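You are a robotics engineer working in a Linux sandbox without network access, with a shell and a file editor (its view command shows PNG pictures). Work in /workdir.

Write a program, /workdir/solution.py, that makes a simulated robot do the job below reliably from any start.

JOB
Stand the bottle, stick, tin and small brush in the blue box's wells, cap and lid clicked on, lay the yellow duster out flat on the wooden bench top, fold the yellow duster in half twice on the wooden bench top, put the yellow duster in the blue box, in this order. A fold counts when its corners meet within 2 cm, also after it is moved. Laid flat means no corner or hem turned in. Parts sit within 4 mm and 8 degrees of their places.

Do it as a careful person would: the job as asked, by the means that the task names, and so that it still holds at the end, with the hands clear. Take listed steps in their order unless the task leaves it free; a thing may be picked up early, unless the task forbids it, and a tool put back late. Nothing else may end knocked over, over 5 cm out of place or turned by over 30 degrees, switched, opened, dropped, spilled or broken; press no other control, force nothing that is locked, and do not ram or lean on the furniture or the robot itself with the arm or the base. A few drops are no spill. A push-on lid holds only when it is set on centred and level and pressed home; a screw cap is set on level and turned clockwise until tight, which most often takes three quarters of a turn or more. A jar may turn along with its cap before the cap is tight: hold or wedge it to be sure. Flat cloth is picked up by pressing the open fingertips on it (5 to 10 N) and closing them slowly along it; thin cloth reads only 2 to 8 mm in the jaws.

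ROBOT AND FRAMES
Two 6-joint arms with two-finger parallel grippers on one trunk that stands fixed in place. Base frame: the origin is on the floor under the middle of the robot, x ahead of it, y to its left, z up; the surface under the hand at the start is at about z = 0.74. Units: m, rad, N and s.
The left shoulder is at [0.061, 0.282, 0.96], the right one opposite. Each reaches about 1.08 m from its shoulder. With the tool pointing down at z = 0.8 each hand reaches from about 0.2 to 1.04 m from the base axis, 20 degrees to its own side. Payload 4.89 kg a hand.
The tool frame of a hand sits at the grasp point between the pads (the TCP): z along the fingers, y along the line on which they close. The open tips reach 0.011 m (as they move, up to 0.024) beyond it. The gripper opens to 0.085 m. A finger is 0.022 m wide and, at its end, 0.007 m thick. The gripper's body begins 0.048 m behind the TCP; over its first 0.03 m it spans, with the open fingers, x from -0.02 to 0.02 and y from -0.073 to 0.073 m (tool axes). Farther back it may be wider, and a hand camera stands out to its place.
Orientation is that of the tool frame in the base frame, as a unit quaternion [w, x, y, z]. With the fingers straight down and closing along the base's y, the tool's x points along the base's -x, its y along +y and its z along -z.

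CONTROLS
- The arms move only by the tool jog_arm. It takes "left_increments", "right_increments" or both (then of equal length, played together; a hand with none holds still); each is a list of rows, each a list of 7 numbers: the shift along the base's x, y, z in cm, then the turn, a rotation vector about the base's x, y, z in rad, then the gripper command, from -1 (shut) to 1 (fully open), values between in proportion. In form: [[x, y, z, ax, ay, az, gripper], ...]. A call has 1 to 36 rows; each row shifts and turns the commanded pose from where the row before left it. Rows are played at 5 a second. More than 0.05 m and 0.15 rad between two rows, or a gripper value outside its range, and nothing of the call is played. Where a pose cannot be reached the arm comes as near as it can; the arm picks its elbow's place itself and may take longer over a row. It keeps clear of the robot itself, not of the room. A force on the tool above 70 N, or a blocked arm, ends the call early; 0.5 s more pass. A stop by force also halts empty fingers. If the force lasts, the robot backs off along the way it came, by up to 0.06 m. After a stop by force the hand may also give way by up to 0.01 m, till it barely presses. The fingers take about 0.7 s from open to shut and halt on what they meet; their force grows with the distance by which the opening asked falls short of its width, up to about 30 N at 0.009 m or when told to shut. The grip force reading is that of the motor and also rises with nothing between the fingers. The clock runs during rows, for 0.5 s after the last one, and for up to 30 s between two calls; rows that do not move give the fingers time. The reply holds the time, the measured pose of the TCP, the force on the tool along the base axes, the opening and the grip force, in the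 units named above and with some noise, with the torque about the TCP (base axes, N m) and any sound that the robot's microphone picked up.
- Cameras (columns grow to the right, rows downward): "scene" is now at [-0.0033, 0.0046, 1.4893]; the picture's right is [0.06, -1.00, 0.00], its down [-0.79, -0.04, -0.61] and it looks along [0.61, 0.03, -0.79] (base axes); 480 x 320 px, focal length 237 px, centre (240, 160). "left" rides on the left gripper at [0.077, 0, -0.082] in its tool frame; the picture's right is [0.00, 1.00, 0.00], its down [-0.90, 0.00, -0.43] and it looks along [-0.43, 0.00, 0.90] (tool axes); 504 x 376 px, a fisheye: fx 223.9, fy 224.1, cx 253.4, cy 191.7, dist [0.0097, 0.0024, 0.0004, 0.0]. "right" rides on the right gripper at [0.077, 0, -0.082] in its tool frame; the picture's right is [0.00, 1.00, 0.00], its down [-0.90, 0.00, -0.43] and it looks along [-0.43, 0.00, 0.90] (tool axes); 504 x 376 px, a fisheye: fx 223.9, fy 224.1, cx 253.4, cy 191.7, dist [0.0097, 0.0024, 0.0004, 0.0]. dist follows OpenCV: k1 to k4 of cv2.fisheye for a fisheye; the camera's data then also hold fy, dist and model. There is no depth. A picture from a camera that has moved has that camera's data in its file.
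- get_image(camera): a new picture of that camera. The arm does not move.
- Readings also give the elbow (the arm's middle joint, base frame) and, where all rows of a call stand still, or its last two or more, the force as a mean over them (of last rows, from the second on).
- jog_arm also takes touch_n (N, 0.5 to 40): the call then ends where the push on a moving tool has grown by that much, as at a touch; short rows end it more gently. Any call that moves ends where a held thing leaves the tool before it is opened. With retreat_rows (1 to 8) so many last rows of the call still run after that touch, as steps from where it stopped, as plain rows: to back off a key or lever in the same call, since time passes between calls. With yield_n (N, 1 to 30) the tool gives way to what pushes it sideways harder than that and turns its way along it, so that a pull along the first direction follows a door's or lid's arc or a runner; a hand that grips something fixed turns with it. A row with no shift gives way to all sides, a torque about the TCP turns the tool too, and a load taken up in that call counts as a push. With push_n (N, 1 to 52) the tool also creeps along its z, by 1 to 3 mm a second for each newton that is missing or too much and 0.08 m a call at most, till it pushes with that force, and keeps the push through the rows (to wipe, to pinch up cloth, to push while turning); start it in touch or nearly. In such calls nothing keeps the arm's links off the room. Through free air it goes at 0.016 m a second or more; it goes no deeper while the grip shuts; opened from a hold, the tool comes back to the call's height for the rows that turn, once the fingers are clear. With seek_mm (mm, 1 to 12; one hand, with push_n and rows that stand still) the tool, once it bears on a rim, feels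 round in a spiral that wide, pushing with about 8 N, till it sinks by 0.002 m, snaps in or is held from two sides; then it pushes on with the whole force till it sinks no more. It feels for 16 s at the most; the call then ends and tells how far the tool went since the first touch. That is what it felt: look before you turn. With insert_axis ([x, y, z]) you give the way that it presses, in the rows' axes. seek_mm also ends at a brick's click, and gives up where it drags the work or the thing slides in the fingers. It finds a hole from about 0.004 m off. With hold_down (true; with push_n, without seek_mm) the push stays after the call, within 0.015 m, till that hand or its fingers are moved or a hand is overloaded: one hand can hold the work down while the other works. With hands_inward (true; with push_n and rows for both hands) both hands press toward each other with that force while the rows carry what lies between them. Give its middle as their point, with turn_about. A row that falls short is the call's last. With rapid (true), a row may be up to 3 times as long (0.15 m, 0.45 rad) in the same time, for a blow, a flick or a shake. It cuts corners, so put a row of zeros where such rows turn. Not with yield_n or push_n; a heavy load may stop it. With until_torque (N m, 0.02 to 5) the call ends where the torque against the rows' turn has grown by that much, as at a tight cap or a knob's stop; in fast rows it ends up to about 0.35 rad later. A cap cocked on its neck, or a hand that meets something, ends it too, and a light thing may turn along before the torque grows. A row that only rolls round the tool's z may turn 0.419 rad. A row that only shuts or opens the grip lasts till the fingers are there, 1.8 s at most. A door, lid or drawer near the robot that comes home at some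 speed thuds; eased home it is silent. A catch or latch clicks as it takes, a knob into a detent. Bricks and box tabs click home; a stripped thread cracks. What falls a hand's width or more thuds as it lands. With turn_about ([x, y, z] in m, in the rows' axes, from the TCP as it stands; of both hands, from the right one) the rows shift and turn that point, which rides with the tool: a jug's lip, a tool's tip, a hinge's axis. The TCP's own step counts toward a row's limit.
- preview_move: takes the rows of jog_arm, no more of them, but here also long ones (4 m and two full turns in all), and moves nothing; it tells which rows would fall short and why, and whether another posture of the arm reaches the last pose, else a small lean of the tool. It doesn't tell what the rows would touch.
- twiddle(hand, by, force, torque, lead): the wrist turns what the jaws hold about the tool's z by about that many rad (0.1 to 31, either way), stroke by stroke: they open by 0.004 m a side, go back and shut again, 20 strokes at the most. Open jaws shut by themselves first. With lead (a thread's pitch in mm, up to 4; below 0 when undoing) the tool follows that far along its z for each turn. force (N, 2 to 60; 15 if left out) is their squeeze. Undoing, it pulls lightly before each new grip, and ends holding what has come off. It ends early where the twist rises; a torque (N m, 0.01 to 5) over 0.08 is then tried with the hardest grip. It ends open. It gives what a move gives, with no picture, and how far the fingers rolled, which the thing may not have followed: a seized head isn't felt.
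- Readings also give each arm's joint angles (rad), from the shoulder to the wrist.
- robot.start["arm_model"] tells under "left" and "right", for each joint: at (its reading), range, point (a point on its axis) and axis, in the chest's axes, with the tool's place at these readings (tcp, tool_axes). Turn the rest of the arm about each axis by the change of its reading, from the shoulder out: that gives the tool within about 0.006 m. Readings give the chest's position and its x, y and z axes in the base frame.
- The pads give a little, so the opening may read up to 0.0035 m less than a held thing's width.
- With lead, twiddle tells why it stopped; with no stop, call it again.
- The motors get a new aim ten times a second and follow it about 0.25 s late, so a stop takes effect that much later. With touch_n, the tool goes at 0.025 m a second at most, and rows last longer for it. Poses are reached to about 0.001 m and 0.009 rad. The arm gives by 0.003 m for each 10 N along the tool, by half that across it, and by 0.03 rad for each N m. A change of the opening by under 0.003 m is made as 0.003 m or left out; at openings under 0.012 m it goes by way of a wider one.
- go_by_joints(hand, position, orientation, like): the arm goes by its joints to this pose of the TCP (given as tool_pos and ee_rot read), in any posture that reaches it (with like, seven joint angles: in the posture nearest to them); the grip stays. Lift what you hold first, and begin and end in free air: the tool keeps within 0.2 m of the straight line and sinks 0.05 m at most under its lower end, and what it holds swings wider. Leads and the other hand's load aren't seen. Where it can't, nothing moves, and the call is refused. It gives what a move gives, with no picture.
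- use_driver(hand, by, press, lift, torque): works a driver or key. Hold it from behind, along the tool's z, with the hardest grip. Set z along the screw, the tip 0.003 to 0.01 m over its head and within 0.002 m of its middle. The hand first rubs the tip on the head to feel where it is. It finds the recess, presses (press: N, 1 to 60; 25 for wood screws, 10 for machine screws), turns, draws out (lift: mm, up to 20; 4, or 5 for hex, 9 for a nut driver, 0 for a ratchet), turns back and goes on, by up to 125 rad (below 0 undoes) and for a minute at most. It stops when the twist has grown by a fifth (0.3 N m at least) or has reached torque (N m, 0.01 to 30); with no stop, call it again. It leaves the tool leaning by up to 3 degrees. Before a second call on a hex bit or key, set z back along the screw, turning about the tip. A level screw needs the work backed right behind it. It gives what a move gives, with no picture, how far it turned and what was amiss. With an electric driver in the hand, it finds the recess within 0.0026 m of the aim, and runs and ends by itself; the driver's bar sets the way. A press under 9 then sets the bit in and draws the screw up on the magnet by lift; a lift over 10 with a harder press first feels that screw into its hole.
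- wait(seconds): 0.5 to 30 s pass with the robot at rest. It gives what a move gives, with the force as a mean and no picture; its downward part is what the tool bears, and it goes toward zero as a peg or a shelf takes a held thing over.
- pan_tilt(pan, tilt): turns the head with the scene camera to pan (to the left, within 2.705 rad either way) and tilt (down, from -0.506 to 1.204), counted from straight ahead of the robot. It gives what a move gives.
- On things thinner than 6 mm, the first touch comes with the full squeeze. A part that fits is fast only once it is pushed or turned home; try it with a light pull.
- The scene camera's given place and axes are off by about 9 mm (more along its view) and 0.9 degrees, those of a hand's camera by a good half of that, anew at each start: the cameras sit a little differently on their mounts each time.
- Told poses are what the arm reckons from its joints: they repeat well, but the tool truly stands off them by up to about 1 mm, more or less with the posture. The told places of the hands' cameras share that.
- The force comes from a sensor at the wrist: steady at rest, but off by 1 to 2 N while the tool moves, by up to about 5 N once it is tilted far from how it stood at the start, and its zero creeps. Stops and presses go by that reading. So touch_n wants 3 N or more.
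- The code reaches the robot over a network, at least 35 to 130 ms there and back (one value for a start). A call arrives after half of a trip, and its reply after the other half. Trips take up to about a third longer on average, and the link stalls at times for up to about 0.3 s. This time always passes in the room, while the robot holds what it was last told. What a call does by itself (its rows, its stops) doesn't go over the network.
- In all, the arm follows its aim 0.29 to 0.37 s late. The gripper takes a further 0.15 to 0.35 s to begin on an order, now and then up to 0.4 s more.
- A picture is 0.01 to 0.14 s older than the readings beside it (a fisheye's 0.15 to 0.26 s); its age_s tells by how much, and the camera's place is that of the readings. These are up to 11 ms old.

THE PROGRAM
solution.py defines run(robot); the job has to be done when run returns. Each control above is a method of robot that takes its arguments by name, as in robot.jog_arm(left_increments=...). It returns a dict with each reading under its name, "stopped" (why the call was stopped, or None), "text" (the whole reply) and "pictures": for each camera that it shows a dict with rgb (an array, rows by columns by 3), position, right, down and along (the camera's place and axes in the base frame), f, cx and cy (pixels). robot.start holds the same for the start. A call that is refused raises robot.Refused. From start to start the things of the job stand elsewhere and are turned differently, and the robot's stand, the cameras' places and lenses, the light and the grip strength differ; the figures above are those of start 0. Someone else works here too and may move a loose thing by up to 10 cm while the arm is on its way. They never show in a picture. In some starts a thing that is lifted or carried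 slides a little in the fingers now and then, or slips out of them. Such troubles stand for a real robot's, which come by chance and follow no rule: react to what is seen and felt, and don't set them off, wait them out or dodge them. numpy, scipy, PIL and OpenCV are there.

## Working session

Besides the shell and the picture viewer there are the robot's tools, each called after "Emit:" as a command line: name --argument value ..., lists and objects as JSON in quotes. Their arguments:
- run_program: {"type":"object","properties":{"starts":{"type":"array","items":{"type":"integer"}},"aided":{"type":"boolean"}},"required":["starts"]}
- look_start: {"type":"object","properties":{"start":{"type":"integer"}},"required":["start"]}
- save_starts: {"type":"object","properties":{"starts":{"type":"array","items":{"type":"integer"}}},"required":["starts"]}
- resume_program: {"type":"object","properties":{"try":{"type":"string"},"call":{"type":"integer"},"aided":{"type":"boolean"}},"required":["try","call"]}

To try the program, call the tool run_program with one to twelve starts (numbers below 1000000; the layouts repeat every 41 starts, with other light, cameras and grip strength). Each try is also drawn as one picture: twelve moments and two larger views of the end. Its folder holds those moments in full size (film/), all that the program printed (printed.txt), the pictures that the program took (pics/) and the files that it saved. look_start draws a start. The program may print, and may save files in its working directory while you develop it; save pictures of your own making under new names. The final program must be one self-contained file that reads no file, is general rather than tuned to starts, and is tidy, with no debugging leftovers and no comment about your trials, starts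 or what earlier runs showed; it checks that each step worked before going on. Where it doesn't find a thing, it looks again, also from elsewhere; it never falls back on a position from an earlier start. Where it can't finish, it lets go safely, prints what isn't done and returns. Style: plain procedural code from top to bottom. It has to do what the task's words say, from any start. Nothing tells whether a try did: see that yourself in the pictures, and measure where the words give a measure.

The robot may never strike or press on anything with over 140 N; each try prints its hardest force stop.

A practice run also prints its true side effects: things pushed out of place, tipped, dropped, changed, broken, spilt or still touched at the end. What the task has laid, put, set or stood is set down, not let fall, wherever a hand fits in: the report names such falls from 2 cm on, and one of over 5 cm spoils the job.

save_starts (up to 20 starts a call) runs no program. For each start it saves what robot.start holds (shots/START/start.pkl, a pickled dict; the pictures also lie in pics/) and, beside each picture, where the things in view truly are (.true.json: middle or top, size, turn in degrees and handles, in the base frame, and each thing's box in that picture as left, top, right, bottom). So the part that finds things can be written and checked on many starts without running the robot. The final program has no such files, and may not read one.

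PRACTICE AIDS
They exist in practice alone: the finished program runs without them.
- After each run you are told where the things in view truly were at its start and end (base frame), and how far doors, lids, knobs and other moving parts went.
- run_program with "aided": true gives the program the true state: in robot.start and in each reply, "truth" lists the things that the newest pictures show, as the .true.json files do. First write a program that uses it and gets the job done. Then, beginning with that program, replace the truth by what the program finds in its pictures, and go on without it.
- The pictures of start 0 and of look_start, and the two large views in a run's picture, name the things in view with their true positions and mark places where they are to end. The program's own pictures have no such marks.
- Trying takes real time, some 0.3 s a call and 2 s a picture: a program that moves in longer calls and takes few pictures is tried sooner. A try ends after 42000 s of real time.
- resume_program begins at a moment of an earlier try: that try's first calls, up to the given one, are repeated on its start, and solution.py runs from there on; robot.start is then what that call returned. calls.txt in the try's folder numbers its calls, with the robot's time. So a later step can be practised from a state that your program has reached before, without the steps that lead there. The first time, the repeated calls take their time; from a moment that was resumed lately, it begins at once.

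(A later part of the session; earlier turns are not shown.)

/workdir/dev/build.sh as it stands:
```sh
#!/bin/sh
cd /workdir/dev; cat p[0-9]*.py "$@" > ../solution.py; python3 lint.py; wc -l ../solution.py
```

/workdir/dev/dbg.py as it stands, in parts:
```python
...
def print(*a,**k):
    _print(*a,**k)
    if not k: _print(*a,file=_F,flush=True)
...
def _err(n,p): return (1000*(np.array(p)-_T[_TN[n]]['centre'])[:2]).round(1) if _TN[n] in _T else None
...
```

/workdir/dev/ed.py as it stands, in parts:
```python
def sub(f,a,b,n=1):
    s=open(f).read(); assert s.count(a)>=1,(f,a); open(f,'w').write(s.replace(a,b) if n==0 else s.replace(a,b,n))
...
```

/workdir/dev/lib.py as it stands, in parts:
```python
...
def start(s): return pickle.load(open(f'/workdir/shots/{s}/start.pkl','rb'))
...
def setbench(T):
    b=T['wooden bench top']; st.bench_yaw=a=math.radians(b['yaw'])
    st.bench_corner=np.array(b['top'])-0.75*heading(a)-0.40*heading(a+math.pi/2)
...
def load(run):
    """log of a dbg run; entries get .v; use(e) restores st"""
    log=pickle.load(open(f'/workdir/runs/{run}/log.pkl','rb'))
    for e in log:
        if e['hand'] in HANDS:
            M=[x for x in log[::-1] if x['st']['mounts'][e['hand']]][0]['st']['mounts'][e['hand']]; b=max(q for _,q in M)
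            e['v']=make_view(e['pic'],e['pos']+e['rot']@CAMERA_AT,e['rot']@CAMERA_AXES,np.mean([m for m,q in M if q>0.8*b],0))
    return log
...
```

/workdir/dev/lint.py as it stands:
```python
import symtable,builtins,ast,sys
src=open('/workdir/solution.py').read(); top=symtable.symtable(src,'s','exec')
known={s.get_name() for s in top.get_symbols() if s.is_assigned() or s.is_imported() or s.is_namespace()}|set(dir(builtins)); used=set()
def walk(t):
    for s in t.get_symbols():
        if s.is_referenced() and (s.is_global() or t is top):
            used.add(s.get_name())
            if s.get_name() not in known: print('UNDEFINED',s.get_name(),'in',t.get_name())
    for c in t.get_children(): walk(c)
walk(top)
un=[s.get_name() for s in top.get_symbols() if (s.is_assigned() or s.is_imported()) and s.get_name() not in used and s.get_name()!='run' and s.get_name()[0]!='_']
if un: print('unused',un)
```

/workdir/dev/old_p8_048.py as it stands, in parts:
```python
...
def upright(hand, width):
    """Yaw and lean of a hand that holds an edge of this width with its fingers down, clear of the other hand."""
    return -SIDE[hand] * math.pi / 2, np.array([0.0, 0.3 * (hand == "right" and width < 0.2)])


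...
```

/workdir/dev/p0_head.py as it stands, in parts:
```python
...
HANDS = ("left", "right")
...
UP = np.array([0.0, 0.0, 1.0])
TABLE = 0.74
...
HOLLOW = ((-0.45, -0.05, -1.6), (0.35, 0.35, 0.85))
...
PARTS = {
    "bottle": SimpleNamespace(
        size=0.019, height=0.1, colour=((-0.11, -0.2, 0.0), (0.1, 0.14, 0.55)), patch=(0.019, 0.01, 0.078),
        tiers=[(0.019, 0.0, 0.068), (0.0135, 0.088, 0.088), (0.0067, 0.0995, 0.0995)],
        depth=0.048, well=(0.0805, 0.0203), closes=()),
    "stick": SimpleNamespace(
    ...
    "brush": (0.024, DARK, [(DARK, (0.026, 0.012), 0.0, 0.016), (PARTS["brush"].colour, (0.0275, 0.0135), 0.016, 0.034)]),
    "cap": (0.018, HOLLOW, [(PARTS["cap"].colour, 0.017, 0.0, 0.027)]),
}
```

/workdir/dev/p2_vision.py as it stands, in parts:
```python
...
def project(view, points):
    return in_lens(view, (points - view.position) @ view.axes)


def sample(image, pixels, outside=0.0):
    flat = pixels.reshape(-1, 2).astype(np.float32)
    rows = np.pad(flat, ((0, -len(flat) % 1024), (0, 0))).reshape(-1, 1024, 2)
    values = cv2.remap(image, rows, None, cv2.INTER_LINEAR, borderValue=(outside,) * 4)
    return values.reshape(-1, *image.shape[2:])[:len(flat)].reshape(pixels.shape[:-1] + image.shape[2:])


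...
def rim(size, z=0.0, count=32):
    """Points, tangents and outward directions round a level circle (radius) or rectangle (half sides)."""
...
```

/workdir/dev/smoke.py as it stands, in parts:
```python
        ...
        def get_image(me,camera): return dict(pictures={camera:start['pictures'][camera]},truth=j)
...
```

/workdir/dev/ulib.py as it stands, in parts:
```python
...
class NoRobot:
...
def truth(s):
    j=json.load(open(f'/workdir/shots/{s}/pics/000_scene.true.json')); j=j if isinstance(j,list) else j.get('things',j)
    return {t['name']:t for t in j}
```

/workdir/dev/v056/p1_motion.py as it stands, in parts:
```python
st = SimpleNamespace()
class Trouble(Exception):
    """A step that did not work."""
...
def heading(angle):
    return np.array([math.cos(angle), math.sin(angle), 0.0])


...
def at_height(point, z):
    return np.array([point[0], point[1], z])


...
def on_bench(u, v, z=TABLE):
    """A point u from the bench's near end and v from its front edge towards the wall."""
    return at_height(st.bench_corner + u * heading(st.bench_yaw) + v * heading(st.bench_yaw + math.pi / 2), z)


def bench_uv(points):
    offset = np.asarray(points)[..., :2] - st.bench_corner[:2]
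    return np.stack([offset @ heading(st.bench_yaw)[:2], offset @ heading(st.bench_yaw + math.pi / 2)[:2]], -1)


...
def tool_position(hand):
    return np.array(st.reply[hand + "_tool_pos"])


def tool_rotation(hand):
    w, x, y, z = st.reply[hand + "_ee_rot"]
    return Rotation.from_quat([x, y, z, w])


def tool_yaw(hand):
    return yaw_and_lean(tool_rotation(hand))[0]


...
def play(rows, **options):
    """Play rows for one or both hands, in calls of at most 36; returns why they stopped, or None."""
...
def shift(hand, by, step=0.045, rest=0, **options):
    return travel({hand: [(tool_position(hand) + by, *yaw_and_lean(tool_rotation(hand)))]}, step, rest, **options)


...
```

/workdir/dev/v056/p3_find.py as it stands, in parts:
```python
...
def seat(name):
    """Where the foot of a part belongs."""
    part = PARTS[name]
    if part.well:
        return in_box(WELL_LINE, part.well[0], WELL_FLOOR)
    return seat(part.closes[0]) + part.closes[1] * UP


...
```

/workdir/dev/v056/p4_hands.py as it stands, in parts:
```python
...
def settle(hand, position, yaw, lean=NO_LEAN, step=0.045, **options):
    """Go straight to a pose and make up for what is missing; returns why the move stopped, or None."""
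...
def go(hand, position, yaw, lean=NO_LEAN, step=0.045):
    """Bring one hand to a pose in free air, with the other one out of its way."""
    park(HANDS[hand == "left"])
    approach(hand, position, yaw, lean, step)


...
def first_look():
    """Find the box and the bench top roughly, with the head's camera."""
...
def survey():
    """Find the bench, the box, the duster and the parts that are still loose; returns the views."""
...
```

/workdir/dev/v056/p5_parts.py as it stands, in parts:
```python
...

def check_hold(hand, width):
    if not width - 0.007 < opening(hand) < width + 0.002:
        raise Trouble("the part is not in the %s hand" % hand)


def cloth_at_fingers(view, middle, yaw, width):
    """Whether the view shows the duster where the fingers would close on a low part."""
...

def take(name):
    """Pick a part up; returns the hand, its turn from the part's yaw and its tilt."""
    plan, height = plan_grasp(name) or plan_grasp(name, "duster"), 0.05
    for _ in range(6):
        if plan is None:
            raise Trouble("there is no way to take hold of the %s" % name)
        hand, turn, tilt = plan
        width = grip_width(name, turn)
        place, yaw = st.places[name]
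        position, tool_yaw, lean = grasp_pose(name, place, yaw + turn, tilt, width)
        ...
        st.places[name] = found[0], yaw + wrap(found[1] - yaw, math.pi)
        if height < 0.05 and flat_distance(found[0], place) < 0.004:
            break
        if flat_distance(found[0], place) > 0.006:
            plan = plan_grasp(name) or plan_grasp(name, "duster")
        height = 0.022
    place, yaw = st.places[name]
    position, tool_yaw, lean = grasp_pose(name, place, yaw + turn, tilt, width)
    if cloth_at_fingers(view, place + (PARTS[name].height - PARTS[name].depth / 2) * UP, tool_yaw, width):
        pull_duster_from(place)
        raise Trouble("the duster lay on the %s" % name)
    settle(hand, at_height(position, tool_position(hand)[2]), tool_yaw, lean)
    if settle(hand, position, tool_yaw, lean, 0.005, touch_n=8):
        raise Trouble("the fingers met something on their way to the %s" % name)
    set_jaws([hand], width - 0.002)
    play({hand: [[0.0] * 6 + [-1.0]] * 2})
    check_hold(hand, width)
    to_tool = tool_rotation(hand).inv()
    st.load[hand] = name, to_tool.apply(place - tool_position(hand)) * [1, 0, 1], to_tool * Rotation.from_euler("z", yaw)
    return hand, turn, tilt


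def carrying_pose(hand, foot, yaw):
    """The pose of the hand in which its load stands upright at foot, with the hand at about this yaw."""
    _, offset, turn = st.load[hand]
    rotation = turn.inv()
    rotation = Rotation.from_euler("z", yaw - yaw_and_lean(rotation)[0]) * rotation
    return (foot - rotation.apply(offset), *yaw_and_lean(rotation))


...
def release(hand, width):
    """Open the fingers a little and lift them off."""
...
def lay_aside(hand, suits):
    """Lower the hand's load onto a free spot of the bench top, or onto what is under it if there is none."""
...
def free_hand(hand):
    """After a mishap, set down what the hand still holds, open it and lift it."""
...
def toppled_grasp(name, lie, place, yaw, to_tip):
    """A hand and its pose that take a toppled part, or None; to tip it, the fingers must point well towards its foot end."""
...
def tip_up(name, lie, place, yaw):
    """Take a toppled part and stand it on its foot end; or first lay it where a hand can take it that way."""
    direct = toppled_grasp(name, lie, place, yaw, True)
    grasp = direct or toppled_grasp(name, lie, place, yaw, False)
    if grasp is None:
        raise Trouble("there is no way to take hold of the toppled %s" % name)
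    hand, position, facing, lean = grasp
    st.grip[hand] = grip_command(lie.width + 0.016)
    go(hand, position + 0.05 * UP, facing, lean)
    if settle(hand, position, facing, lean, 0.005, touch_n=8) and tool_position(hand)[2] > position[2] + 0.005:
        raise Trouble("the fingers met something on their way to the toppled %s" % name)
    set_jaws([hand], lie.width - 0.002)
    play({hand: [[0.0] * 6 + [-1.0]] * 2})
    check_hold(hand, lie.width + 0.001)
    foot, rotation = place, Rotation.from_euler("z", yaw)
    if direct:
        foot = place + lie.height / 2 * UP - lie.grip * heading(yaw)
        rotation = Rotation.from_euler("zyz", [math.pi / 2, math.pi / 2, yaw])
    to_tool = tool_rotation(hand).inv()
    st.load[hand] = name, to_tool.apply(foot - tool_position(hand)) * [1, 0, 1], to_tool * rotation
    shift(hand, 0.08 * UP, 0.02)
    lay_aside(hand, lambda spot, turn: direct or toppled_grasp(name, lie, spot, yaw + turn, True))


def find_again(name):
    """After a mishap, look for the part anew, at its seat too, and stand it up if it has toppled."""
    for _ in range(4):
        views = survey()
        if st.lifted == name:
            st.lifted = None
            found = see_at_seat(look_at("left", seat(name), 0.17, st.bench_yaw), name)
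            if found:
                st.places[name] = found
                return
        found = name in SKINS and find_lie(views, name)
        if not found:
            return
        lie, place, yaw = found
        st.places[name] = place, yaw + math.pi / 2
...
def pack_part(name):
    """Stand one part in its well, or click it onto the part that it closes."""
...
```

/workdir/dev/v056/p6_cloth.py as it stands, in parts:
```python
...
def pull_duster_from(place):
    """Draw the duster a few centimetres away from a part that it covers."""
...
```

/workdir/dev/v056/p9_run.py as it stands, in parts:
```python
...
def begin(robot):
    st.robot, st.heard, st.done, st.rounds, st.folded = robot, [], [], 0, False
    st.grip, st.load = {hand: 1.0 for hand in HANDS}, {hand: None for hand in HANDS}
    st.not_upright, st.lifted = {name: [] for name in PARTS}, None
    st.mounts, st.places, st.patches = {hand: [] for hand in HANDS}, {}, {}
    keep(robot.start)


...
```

```bash
cd /workdir/dev; cat > /tmp/e.py <<'EOF'
from ed import *
sub('p5_parts.py','''def take(name):
''','''def shows_hollow(view, place):
    """Whether the view shows the lid's inner wall where its even top should be."""
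    light = cv2.GaussianBlur(np.log(view.rgb.mean(2) + 8), (0, 0), 1.0)
    rings = [sample(light, project(view, place + rim(radius, 0.0105, 24)[0])) for radius in np.arange(0.009, 0.02, 0.002)]
    return np.abs(np.diff(rings, 2, axis=0)).mean() > 0.026


def take(name):
''')
sub('p5_parts.py','''    if cloth_at_fingers(view, place + (PARTS[name].height - PARTS[name].depth / 2) * UP, tool_yaw, width):
        pull_duster_from(place)
        raise Trouble("the duster lay on the %s" % name)
    settle(hand, at_height(position, tool_position(hand)[2]), tool_yaw, lean)
    if settle(hand, position, tool_yaw, lean, 0.005, touch_n=8):
        raise Trouble("the fingers met something on their way to the %s" % name)
''','''    in_cloth = cloth_at_fingers(view, place + (PARTS[name].height - PARTS[name].depth / 2) * UP, tool_yaw, width)
    st.uncovered = name if in_cloth and st.uncovered != name else None
    if st.uncovered:
        pull_duster_from(place)
        raise Trouble("the duster lay on the %s" % name)
    if name == "lid" and not in_cloth and shows_hollow(view, place):
        turn_lid_over(place)
        raise Trouble("the lid lay upside down")
    settle(hand, at_height(position, tool_position(hand)[2]), tool_yaw, lean)
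    if settle(hand, position + 0.003 * UP * in_cloth, tool_yaw, lean, 0.005, touch_n=8):
        if not in_cloth:
            raise Trouble("the fingers met something on their way to the %s" % name)
        shift(hand, 0.003 * UP)
''')
sub('p5_parts.py','''    check_hold(hand, width)
    to_tool = tool_rotation(hand).inv()
    st.load[hand] = name, to_tool.apply(place - tool_position(hand)) * [1, 0, 1], to_tool * Rotation.from_euler("z", yaw)
    return hand, turn, tilt
''','''    to_tool = tool_rotation(hand).inv()
    st.load[hand] = name, to_tool.apply(place - tool_position(hand)) * [1, 0, 1], to_tool * Rotation.from_euler("z", yaw)
    if in_cloth:
        raise Trouble("the %s lay on the duster" % name)
    check_hold(hand, width)
    return hand, turn, tilt
''')
sub('p5_parts.py','''    """Take a toppled part and stand it on its foot end; or first lay it where a hand can take it that way."""''',
'''    """Take a toppled part and stand it on its foot end; or first lay it where a hand can take it that way.

    Returns whether it was tipped, and by how much it was turned about the upright.
    """''')
sub('p5_parts.py','''    lay_aside(hand, lambda spot, turn: direct or toppled_grasp(name, lie, spot, yaw + turn, True))

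''','''    lay_aside(hand, lambda spot, turn: direct or toppled_grasp(name, lie, spot, yaw + turn, True))
    return bool(direct), tool_yaw(hand) - facing


def turn_lid_over(place):
    """Tip the upturned lid onto its edge, and from there onto its rim."""
    yaws = st.bench_yaw + np.arange(16) * math.pi / 8
    yaw = max(yaws, key=lambda yaw: sum(bool(toppled_grasp("lid", lie, place, yaw, True)) for lie in LID_LIES))
    for lie in LID_LIES:
        for _ in range(2):
            tipped, turn = tip_up("lid", lie, place + lie.beyond * heading(yaw), yaw)
            yaw += turn
            place = at_height(st.places["lid"][0], TABLE) - lie.beyond * heading(yaw) * (not tipped)
            if tipped:
                break

''')
sub('p0_head.py','''    "cap": (0.018, HOLLOW, [(PARTS["cap"].colour, 0.017, 0.0, 0.027)]),
}
''','''    "cap": (0.018, HOLLOW, [(PARTS["cap"].colour, 0.017, 0.0, 0.027)]),
}

# The lid upside down and on its edge: its size, and how far from its foot end and beyond its middle it is held.
LID_LIES = (SimpleNamespace(width=0.05, height=0.011, grip=0.025, beyond=0.0),
            SimpleNamespace(width=0.05, height=0.05, grip=0.013, beyond=0.0075))
''')
sub('p9_run.py','st.not_upright, st.lifted = {name: [] for name in PARTS}, None','st.not_upright, st.lifted, st.uncovered = {name: [] for name in PARTS}, None, None')
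EOF
PYTHONPATH=. python3 /tmp/e.py; ./build.sh; cat smoke.py; cat dbg_top.py; cat dbg_var.py
```

```text
1959 ../solution.py
# kinematic mock: runs solution.py (with wrappers) on a saved start; parts skipped, duster outlines faked by stage
import sys,os,pickle,glob,json,math,inspect,numpy as np
from scipy.spatial.transform import Rotation as R
os.makedirs('/tmp/smoke',exist_ok=True); os.chdir('/tmp/smoke')
src=open('/workdir/solution.py').read()
for s in [int(a) for a in sys.argv[1:]] or [0]:
    G={'__name__':'sol'}; exec(compile(src,'solution.py','exec'),G); st=G['st']
    start=pickle.load(open(f'/workdir/shots/{s}/start.pkl','rb'))
    j=json.load(open(glob.glob(f'/workdir/shots/{s}/**/*scene*.true.json',recursive=True)[0])); j=j if isinstance(j,list) else j.get('things',j)
    T={t['name']:t for t in j}
    class Robot:
        Refused=RuntimeError
        def __init__(me): me.start=dict(start,truth=j); me.r=dict(me.start); me.r['text']=''; me.r['stopped']=None
        def jog_arm(me,**k):
            r=dict(me.r); n=0
            for h in('left','right'):
                rows=k.get(h+'_increments')
                if not rows: continue
                assert 0<len(rows)<=36 and (not n or n==len(rows)); n=len(rows)
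                p=np.array(r[h+'_tool_pos'],float); w,x,y,z=r[h+'_ee_rot']; q=R.from_quat([x,y,z,w]); lim=3 if k.get('rapid') else 1
                for row in rows:
                    assert len(row)==7 and np.linalg.norm(row[:3])<=5*lim and np.linalg.norm(row[3:6])<=.15*lim and -1<=row[6]<=1,row
                    if 'touch_n' in k and row is not rows[0] and (abs(row[2])<1e-6 or p[2]<0.765): continue
                    p=p+np.array(row[:3])/100; q=R.from_rotvec(row[3:6])*q
                x,y,z,w=q.as_quat(); r[h+'_tool_pos']=p; r[h+'_ee_rot']=[w,x,y,z]; r[h+'_opening']=max(.002,(row[6]+1)/2*.085)
            r['time_s']+=.5+n/5; me.r=r; return r
        def wait(me,seconds): return me.r
        def preview_move(me,**k): return dict(text='')
        def get_image(me,camera): return dict(pictures={camera:start['pictures'][camera]},truth=j)
    def first_look():
        b=T['wooden bench top']; a=st.bench_yaw=math.radians(b['yaw']); H=G['heading']
        st.bench_corner=np.array(b['top'])-0.75*H(a)-0.40*H(a+math.pi/2); st.box=G['on_bench'](0.185,0.165); st.box_yaw=a
    def poly(*P):
        P=np.array(P,float); return np.concatenate([np.linspace(a,b,int(np.linalg.norm(b-a)/.001),endpoint=False) for a,b in zip(P,np.roll(P,-1,0))])
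    rect=lambda u0,u1,v0,v1: poly((u0,v0),(u1,v0),(u1,v1),(u0,v1))
    seen=[0]
    def outline(view,*a):
        f=[x.function for x in inspect.stack(0)]; L=G['LANE']; k=sum(n in globals().setdefault('done',[]) for n in ())
        fr={x.function:x.frame for x in inspect.stack(0)[::-1]}
        if 'trail_from_corner' in f: return poly((.02,.67),(.2,.43),(.32,.41),(.29,.52))
        if 'take_two_corners' in f: return poly((.13,.69),(.09,.40),(.37,.42))
        if 'lay_sheet' in f: return rect(-.03,.24,L-.15,L+.15)
        if 'hang_over_end' in f: s=fr['hang_over_end'].f_locals; w=s['shape'].sides[1]/2; return rect(-.014,s['length']-.016,s['lane']-w,s['lane']+w)
        if 'quarter_turn' in f: s=fr['quarter_turn'].f_locals; w=s['shape'].sides[0]/2; return rect(.03,.03+0.31,s['lane']-w,s['lane']+w)
        if 'fold' in f and 'lay_out' not in f: s=fr['fold'].f_locals; w=s['width']/2; return rect(.035,.19,s['lane']-w,s['lane']+w)
        if 'put_in_box' in f: return rect(.07,.22,.09,.24)
        seen[0]+=1
        return [poly((.07,.4),(.19,.31),(.19,.53),(.07,.52)),poly((.03,.38),(.31,.38),(.3,.6),(.25,.66),(.03,.66)),rect(-.01,.25,L-.152,L+.152),rect(.015,.32,L-.152,L+.152)][min(seen[0]-1,3)]
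    G.update(first_look=first_look,pack_part=lambda n:st.done.append(n),duster_outline=outline,look=lambda h:None)
    G["survey"]=lambda:None; G['see_corner']=lambda h,n:np.array(n); G['locate_box']=lambda v:None; G['share_behind']=lambda:1
    def pose(h,p,y,l=np.zeros(2),f=G['pose']):
        r=f(h,p,y,l)
        if np.abs(r[2]-l).max()>1e-6 and 'edge_paths' in [x.function for x in inspect.stack(0)]: print('  lean added',h,np.round([*G['bench_uv'](p),p[2]-.74],3),np.round(np.linalg.norm(r[2]-l),2))
        return r
    G['pose']=pose
    r=Robot(); G['run'](r); print(s,'ok, time',round(r.r['time_s']))
_pp=pack_part; _tu=tip_up
def _tilt(name): st.robot.get_image(camera='scene'); return _T[_TN[name]].get('tilt')
class _Enough(Exception): pass
def pack_part(name):
    V=_VAR.get(START,'').split()
    if not any(v.rstrip('2') not in st.done for v in V): raise _Cap()
    if name in V or name+'2' in V:
        if not st.rounds: survey()
        place,yaw=st.places[name]; lie=ways_to_lie(name)[0]
        try:
            ys=[yaw+math.pi/2,yaw-math.pi/2] if name=='brush' else np.random.default_rng(START).permutation(12)*0.52
            for y in ys:
                if toppled_grasp(name,lie,place,y,True): _tu(name,lie,place,y); break
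            if name+'2' in V:
                l=find_lie(survey(),name)
                if l: _tu(name,l[0],l[1],l[2]+math.pi)
        except Trouble as t: say('dev',t); [free_hand(h) for h in HANDS]
        [park(h) for h in HANDS]; print('toppled',name,_tilt(name),end='; '); st.places.pop(name,None); st.lifted=name
    _N[0]=st.reply['time_s']
    try: _pp(name); (name in V or name+'2' in V) and print('DONE %.0f s'%(st.reply['time_s']-_N[0]))
    except _Enough: print('FAILED',name); raise _Cap()
_N=[0]; _fa=find_again
def find_again(name):
    if st.reply['time_s']-_N[0]>260: raise _Enough()
    _fa(name)
def tip_up(name,*a):
    _tu(name,*a); print('tipped',_tilt(name),end='; ')
def pack_duster(): pass

_STARTS={(0.6, 0.29, 1.0, 0.55, -0.25, 0.98): 0, (0.57, 0.18, 1.07, 0.67, -0.4, 1.0): 1, (0.52, 0.2, 1.01, 0.54, -0.15, 1.04): 2, (0.6, 0.26, 0.99, 0.58, -0.31, 1.04): 3, (0.51, 0.22, 1.05, 0.58, -0.34, 1.06): 4, (0.54, 0.13, 1.06, 0.54, -0.29, 1.04): 5, (0.66, 0.26, 1.04, 0.69, -0.39, 1.02): 6, (0.52, 0.2, 1.04, 0.64, -0.22, 1.04): 7, (0.53, 0.17, 1.0, 0.52, -0.2, 1.06): 8, (0.53, 0.18, 1.06, 0.63, -0.21, 1.03): 9, (0.67, 0.33, 1.0, 0.54, -0.14, 1.05): 10, (0.53, 0.19, 1.08, 0.64, -0.26, 1.01): 11, (0.62, 0.16, 1.08, 0.55, -0.3, 1.01): 12, (0.61, 0.23, 1.04, 0.67, -0.36, 1.04): 13, (0.58, 0.15, 1.01, 0.59, -0.28, 0.99): 14, (0.65, 0.23, 1.05, 0.57, -0.28, 1.05): 15, (0.51, 0.23, 1.03, 0.67, -0.32, 1.01): 16, (0.56, 0.27, 1.07, 0.54, -0.15, 1.04): 17, (0.64, 0.21, 1.05, 0.55, -0.32, 1.05): 18, (0.58, 0.25, 1.08, 0.6, -0.2, 0.99): 19, (0.6, 0.16, 1.04, 0.6, -0.27, 1.04): 20, (0.51, 0.22, 1.06, 0.68, -0.23, 1.01): 21, (0.57, 0.25, 1.07, 0.66, -0.34, 1.01): 22, (0.67, 0.36, 1.03, 0.7, -0.26, 1.02): 23, (0.65, 0.25, 1.02, 0.71, -0.35, 1.03): 24, (0.48, 0.41, 1.06, 0.67, -0.19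, 1.03): 25, (0.64, 0.23, 1.06, 0.5, -0.26, 1.06): 26, (0.58, 0.25, 1.05, 0.6, -0.22, 1.03): 27, (0.56, 0.25, 1.07, 0.51, -0.22, 1.07): 28, (0.63, 0.28, 0.98, 0.67, -0.25, 1.05): 29, (0.61, 0.22, 1.0, 0.63, -0.27, 1.03): 30, (0.61, 0.15, 1.08, 0.52, -0.32, 1.04): 31, (0.61, 0.26, 1.09, 0.63, -0.24, 1.03): 32, (0.53, 0.19, 1.06, 0.58, -0.19, 1.06): 33, (0.65, 0.4, 1.07, 0.55, -0.13, 1.03): 34, (0.56, 0.34, 1.04, 0.57, -0.24, 1.06): 35, (0.6, 0.24, 1.08, 0.71, -0.29, 1.01): 36, (0.71, 0.28, 1.0, 0.53, -0.19, 1.03): 37, (0.53, 0.18, 1.04, 0.54, -0.29, 0.99): 38, (0.55, 0.1, 0.98, 0.67, -0.41, 1.01): 39, (0.65, 0.27, 1.05, 0.51, -0.24, 1.08): 40, (0.53, 0.19, 0.99, 0.59, -0.3, 1.05): 41, (0.54, 0.17, 1.07, 0.62, -0.31, 1.06): 42, (0.52, 0.2, 1.08, 0.69, -0.25, 1.0): 43}
VARIANT=0; START=-1; TCAP=1e9
_run1=_run
def _run(robot):
    global START,VARIANT
    k=np.r_[robot.start['left_tool_pos'],robot.start['right_tool_pos']]
    START=_STARTS[min(_STARTS,key=lambda x:np.abs(x-k).max())]
    VARIANT=_VAR.get(START,0); _print('start',START,'variant',VARIANT,file=_F)
    try: _run1(robot)
    except _Cap: print('time cap')
class _Cap(Exception): pass
_sd=see_duster
def see_duster(*a,**k):
    r=_sd(*a,**k)
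    if st.reply['time_s']>TCAP: raise _Cap()
    return r
```

```bash
cd /workdir/dev; cat > x2.py <<'EOF'
class _Done(Exception): pass
def _lid():
    st.robot.get_image(camera='scene'); t=_T['tin lid']; return 'tilt %s z %.3f'%(t.get('tilt'),t['centre'][2])
_sh=shows_hollow; _force=[None]
def shows_hollow(view,place):
    light = cv2.GaussianBlur(np.log(view.rgb.mean(2) + 8), (0, 0), 1.0)
    rings = [sample(light, project(view, place + rim(radius, 0.0105, 24)[0])) for radius in np.arange(0.009, 0.02, 0.002)]
    print('h%.3f(%s)'%(np.abs(np.diff(rings, 2, axis=0)).mean(),_T['tin lid'].get('tilt')),end='; ')
    return _sh(view,place) if _force[0] is None else _force[0]
_tu=tip_up
def tip_up(name,lie,place,yaw):
    r=_tu(name,lie,place,yaw); print('tip',r[0],_lid(),_err('lid',st.places['lid'][0]),end='; '); return r
def set_in(*a): raise _Done()
def _run(robot):
    begin(robot); first_look(); survey(); odd=int(1000*robot.start['left_tool_pos'][0])%2
    _force[0]=True
    try: take('lid')
    except Trouble as t: print(t); [free_hand(h) for h in HANDS]
    if odd:
        _force[0]=False
        try:
            hand,_,_=take('lid'); P=st.patches['duster'][0]; m=P.mean(0); far=P[np.argmax(np.linalg.norm(P-m,axis=1))]
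            go(hand,*carrying_pose(hand,at_height(0.55*m+0.45*far,TABLE+0.06),tool_yaw(hand)))
            play({hand: [[0, 0, -0.4, 0, 0, 0, -1.0]] * 13}, touch_n=3); release(hand,0.05); print('on duster',_lid())
        except Trouble as t: print('dev',t); [free_hand(h) for h in HANDS]
    _force[0]=None; t0=st.reply['time_s']
    try: pack_part('lid')
    except _Done: print('HELD',_lid(),round(st.reply['time_s']-t0)); [free_hand(h) for h in HANDS]
    except Trouble as t: print('FAILED',t)
EOF
./build.sh dbg.py x2.py; cat > t49.py <<'EOF'
from ulib import *
import time
for s in (0,39,44,45,46,48,54,7,10,23,37,34):
    T=truth(s); begin(NoRobot(start(s))); setbench(T); st.box=on_bench(0.185,0.165); st.box_yaw=st.bench_yaw; st.done=list(PARTS)[:5]; st.places={n:(seat(n),st.box_yaw) for n in st.done}
    place=at_height(T['tin lid']['centre'],TABLE); t=time.time()
    print(s,np.round(bench_uv(place),2),[''.join(str(int(bool(toppled_grasp("lid", lie, place, yaw, True)))) for yaw in st.bench_yaw + np.arange(16) * math.pi / 8) for lie in LID_LIES],round(time.time()-t,1))
EOF
python3 t49.py
```

```text
2037 ../solution.py
0 [0.34 0.48] ['0000011111111111', '0000011111111111'] 0.2
39 [0.34 0.42] ['0000001111111111', '0000001111111111'] 0.2
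44 [0.05 0.45] ['1111111111111111', '1111111111111111'] 0.2
45 [0.47 0.42] ['0000001111111111', '0000001111111111'] 0.2
46 [0.41 0.4 ] ['1000011111111111', '1000011111111111'] 0.2
48 [0.36 0.44] ['0000011111111111', '0000011111111111'] 0.2
54 [0.51 0.27] ['1101111111111111', '1101111111111111'] 0.2
7 [0.36 0.44] ['0000011111111111', '0000011111111111'] 0.2
10 [0.41 0.4 ] ['0000011111111111', '0000001111111111'] 0.2
23 [0.32 0.35] ['1000111110000001', '1000111110000011'] 0.3
37 [0.47 0.21] ['1100111001111111', '1100111101111111'] 0.3
34 [0.34 0.42] ['0000011111110111', '0000011111111111'] 0.2
```

```bash
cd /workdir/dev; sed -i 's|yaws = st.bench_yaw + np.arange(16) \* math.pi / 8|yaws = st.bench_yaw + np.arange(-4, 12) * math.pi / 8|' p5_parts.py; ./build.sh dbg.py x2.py
```

```text
2037 ../solution.py
```

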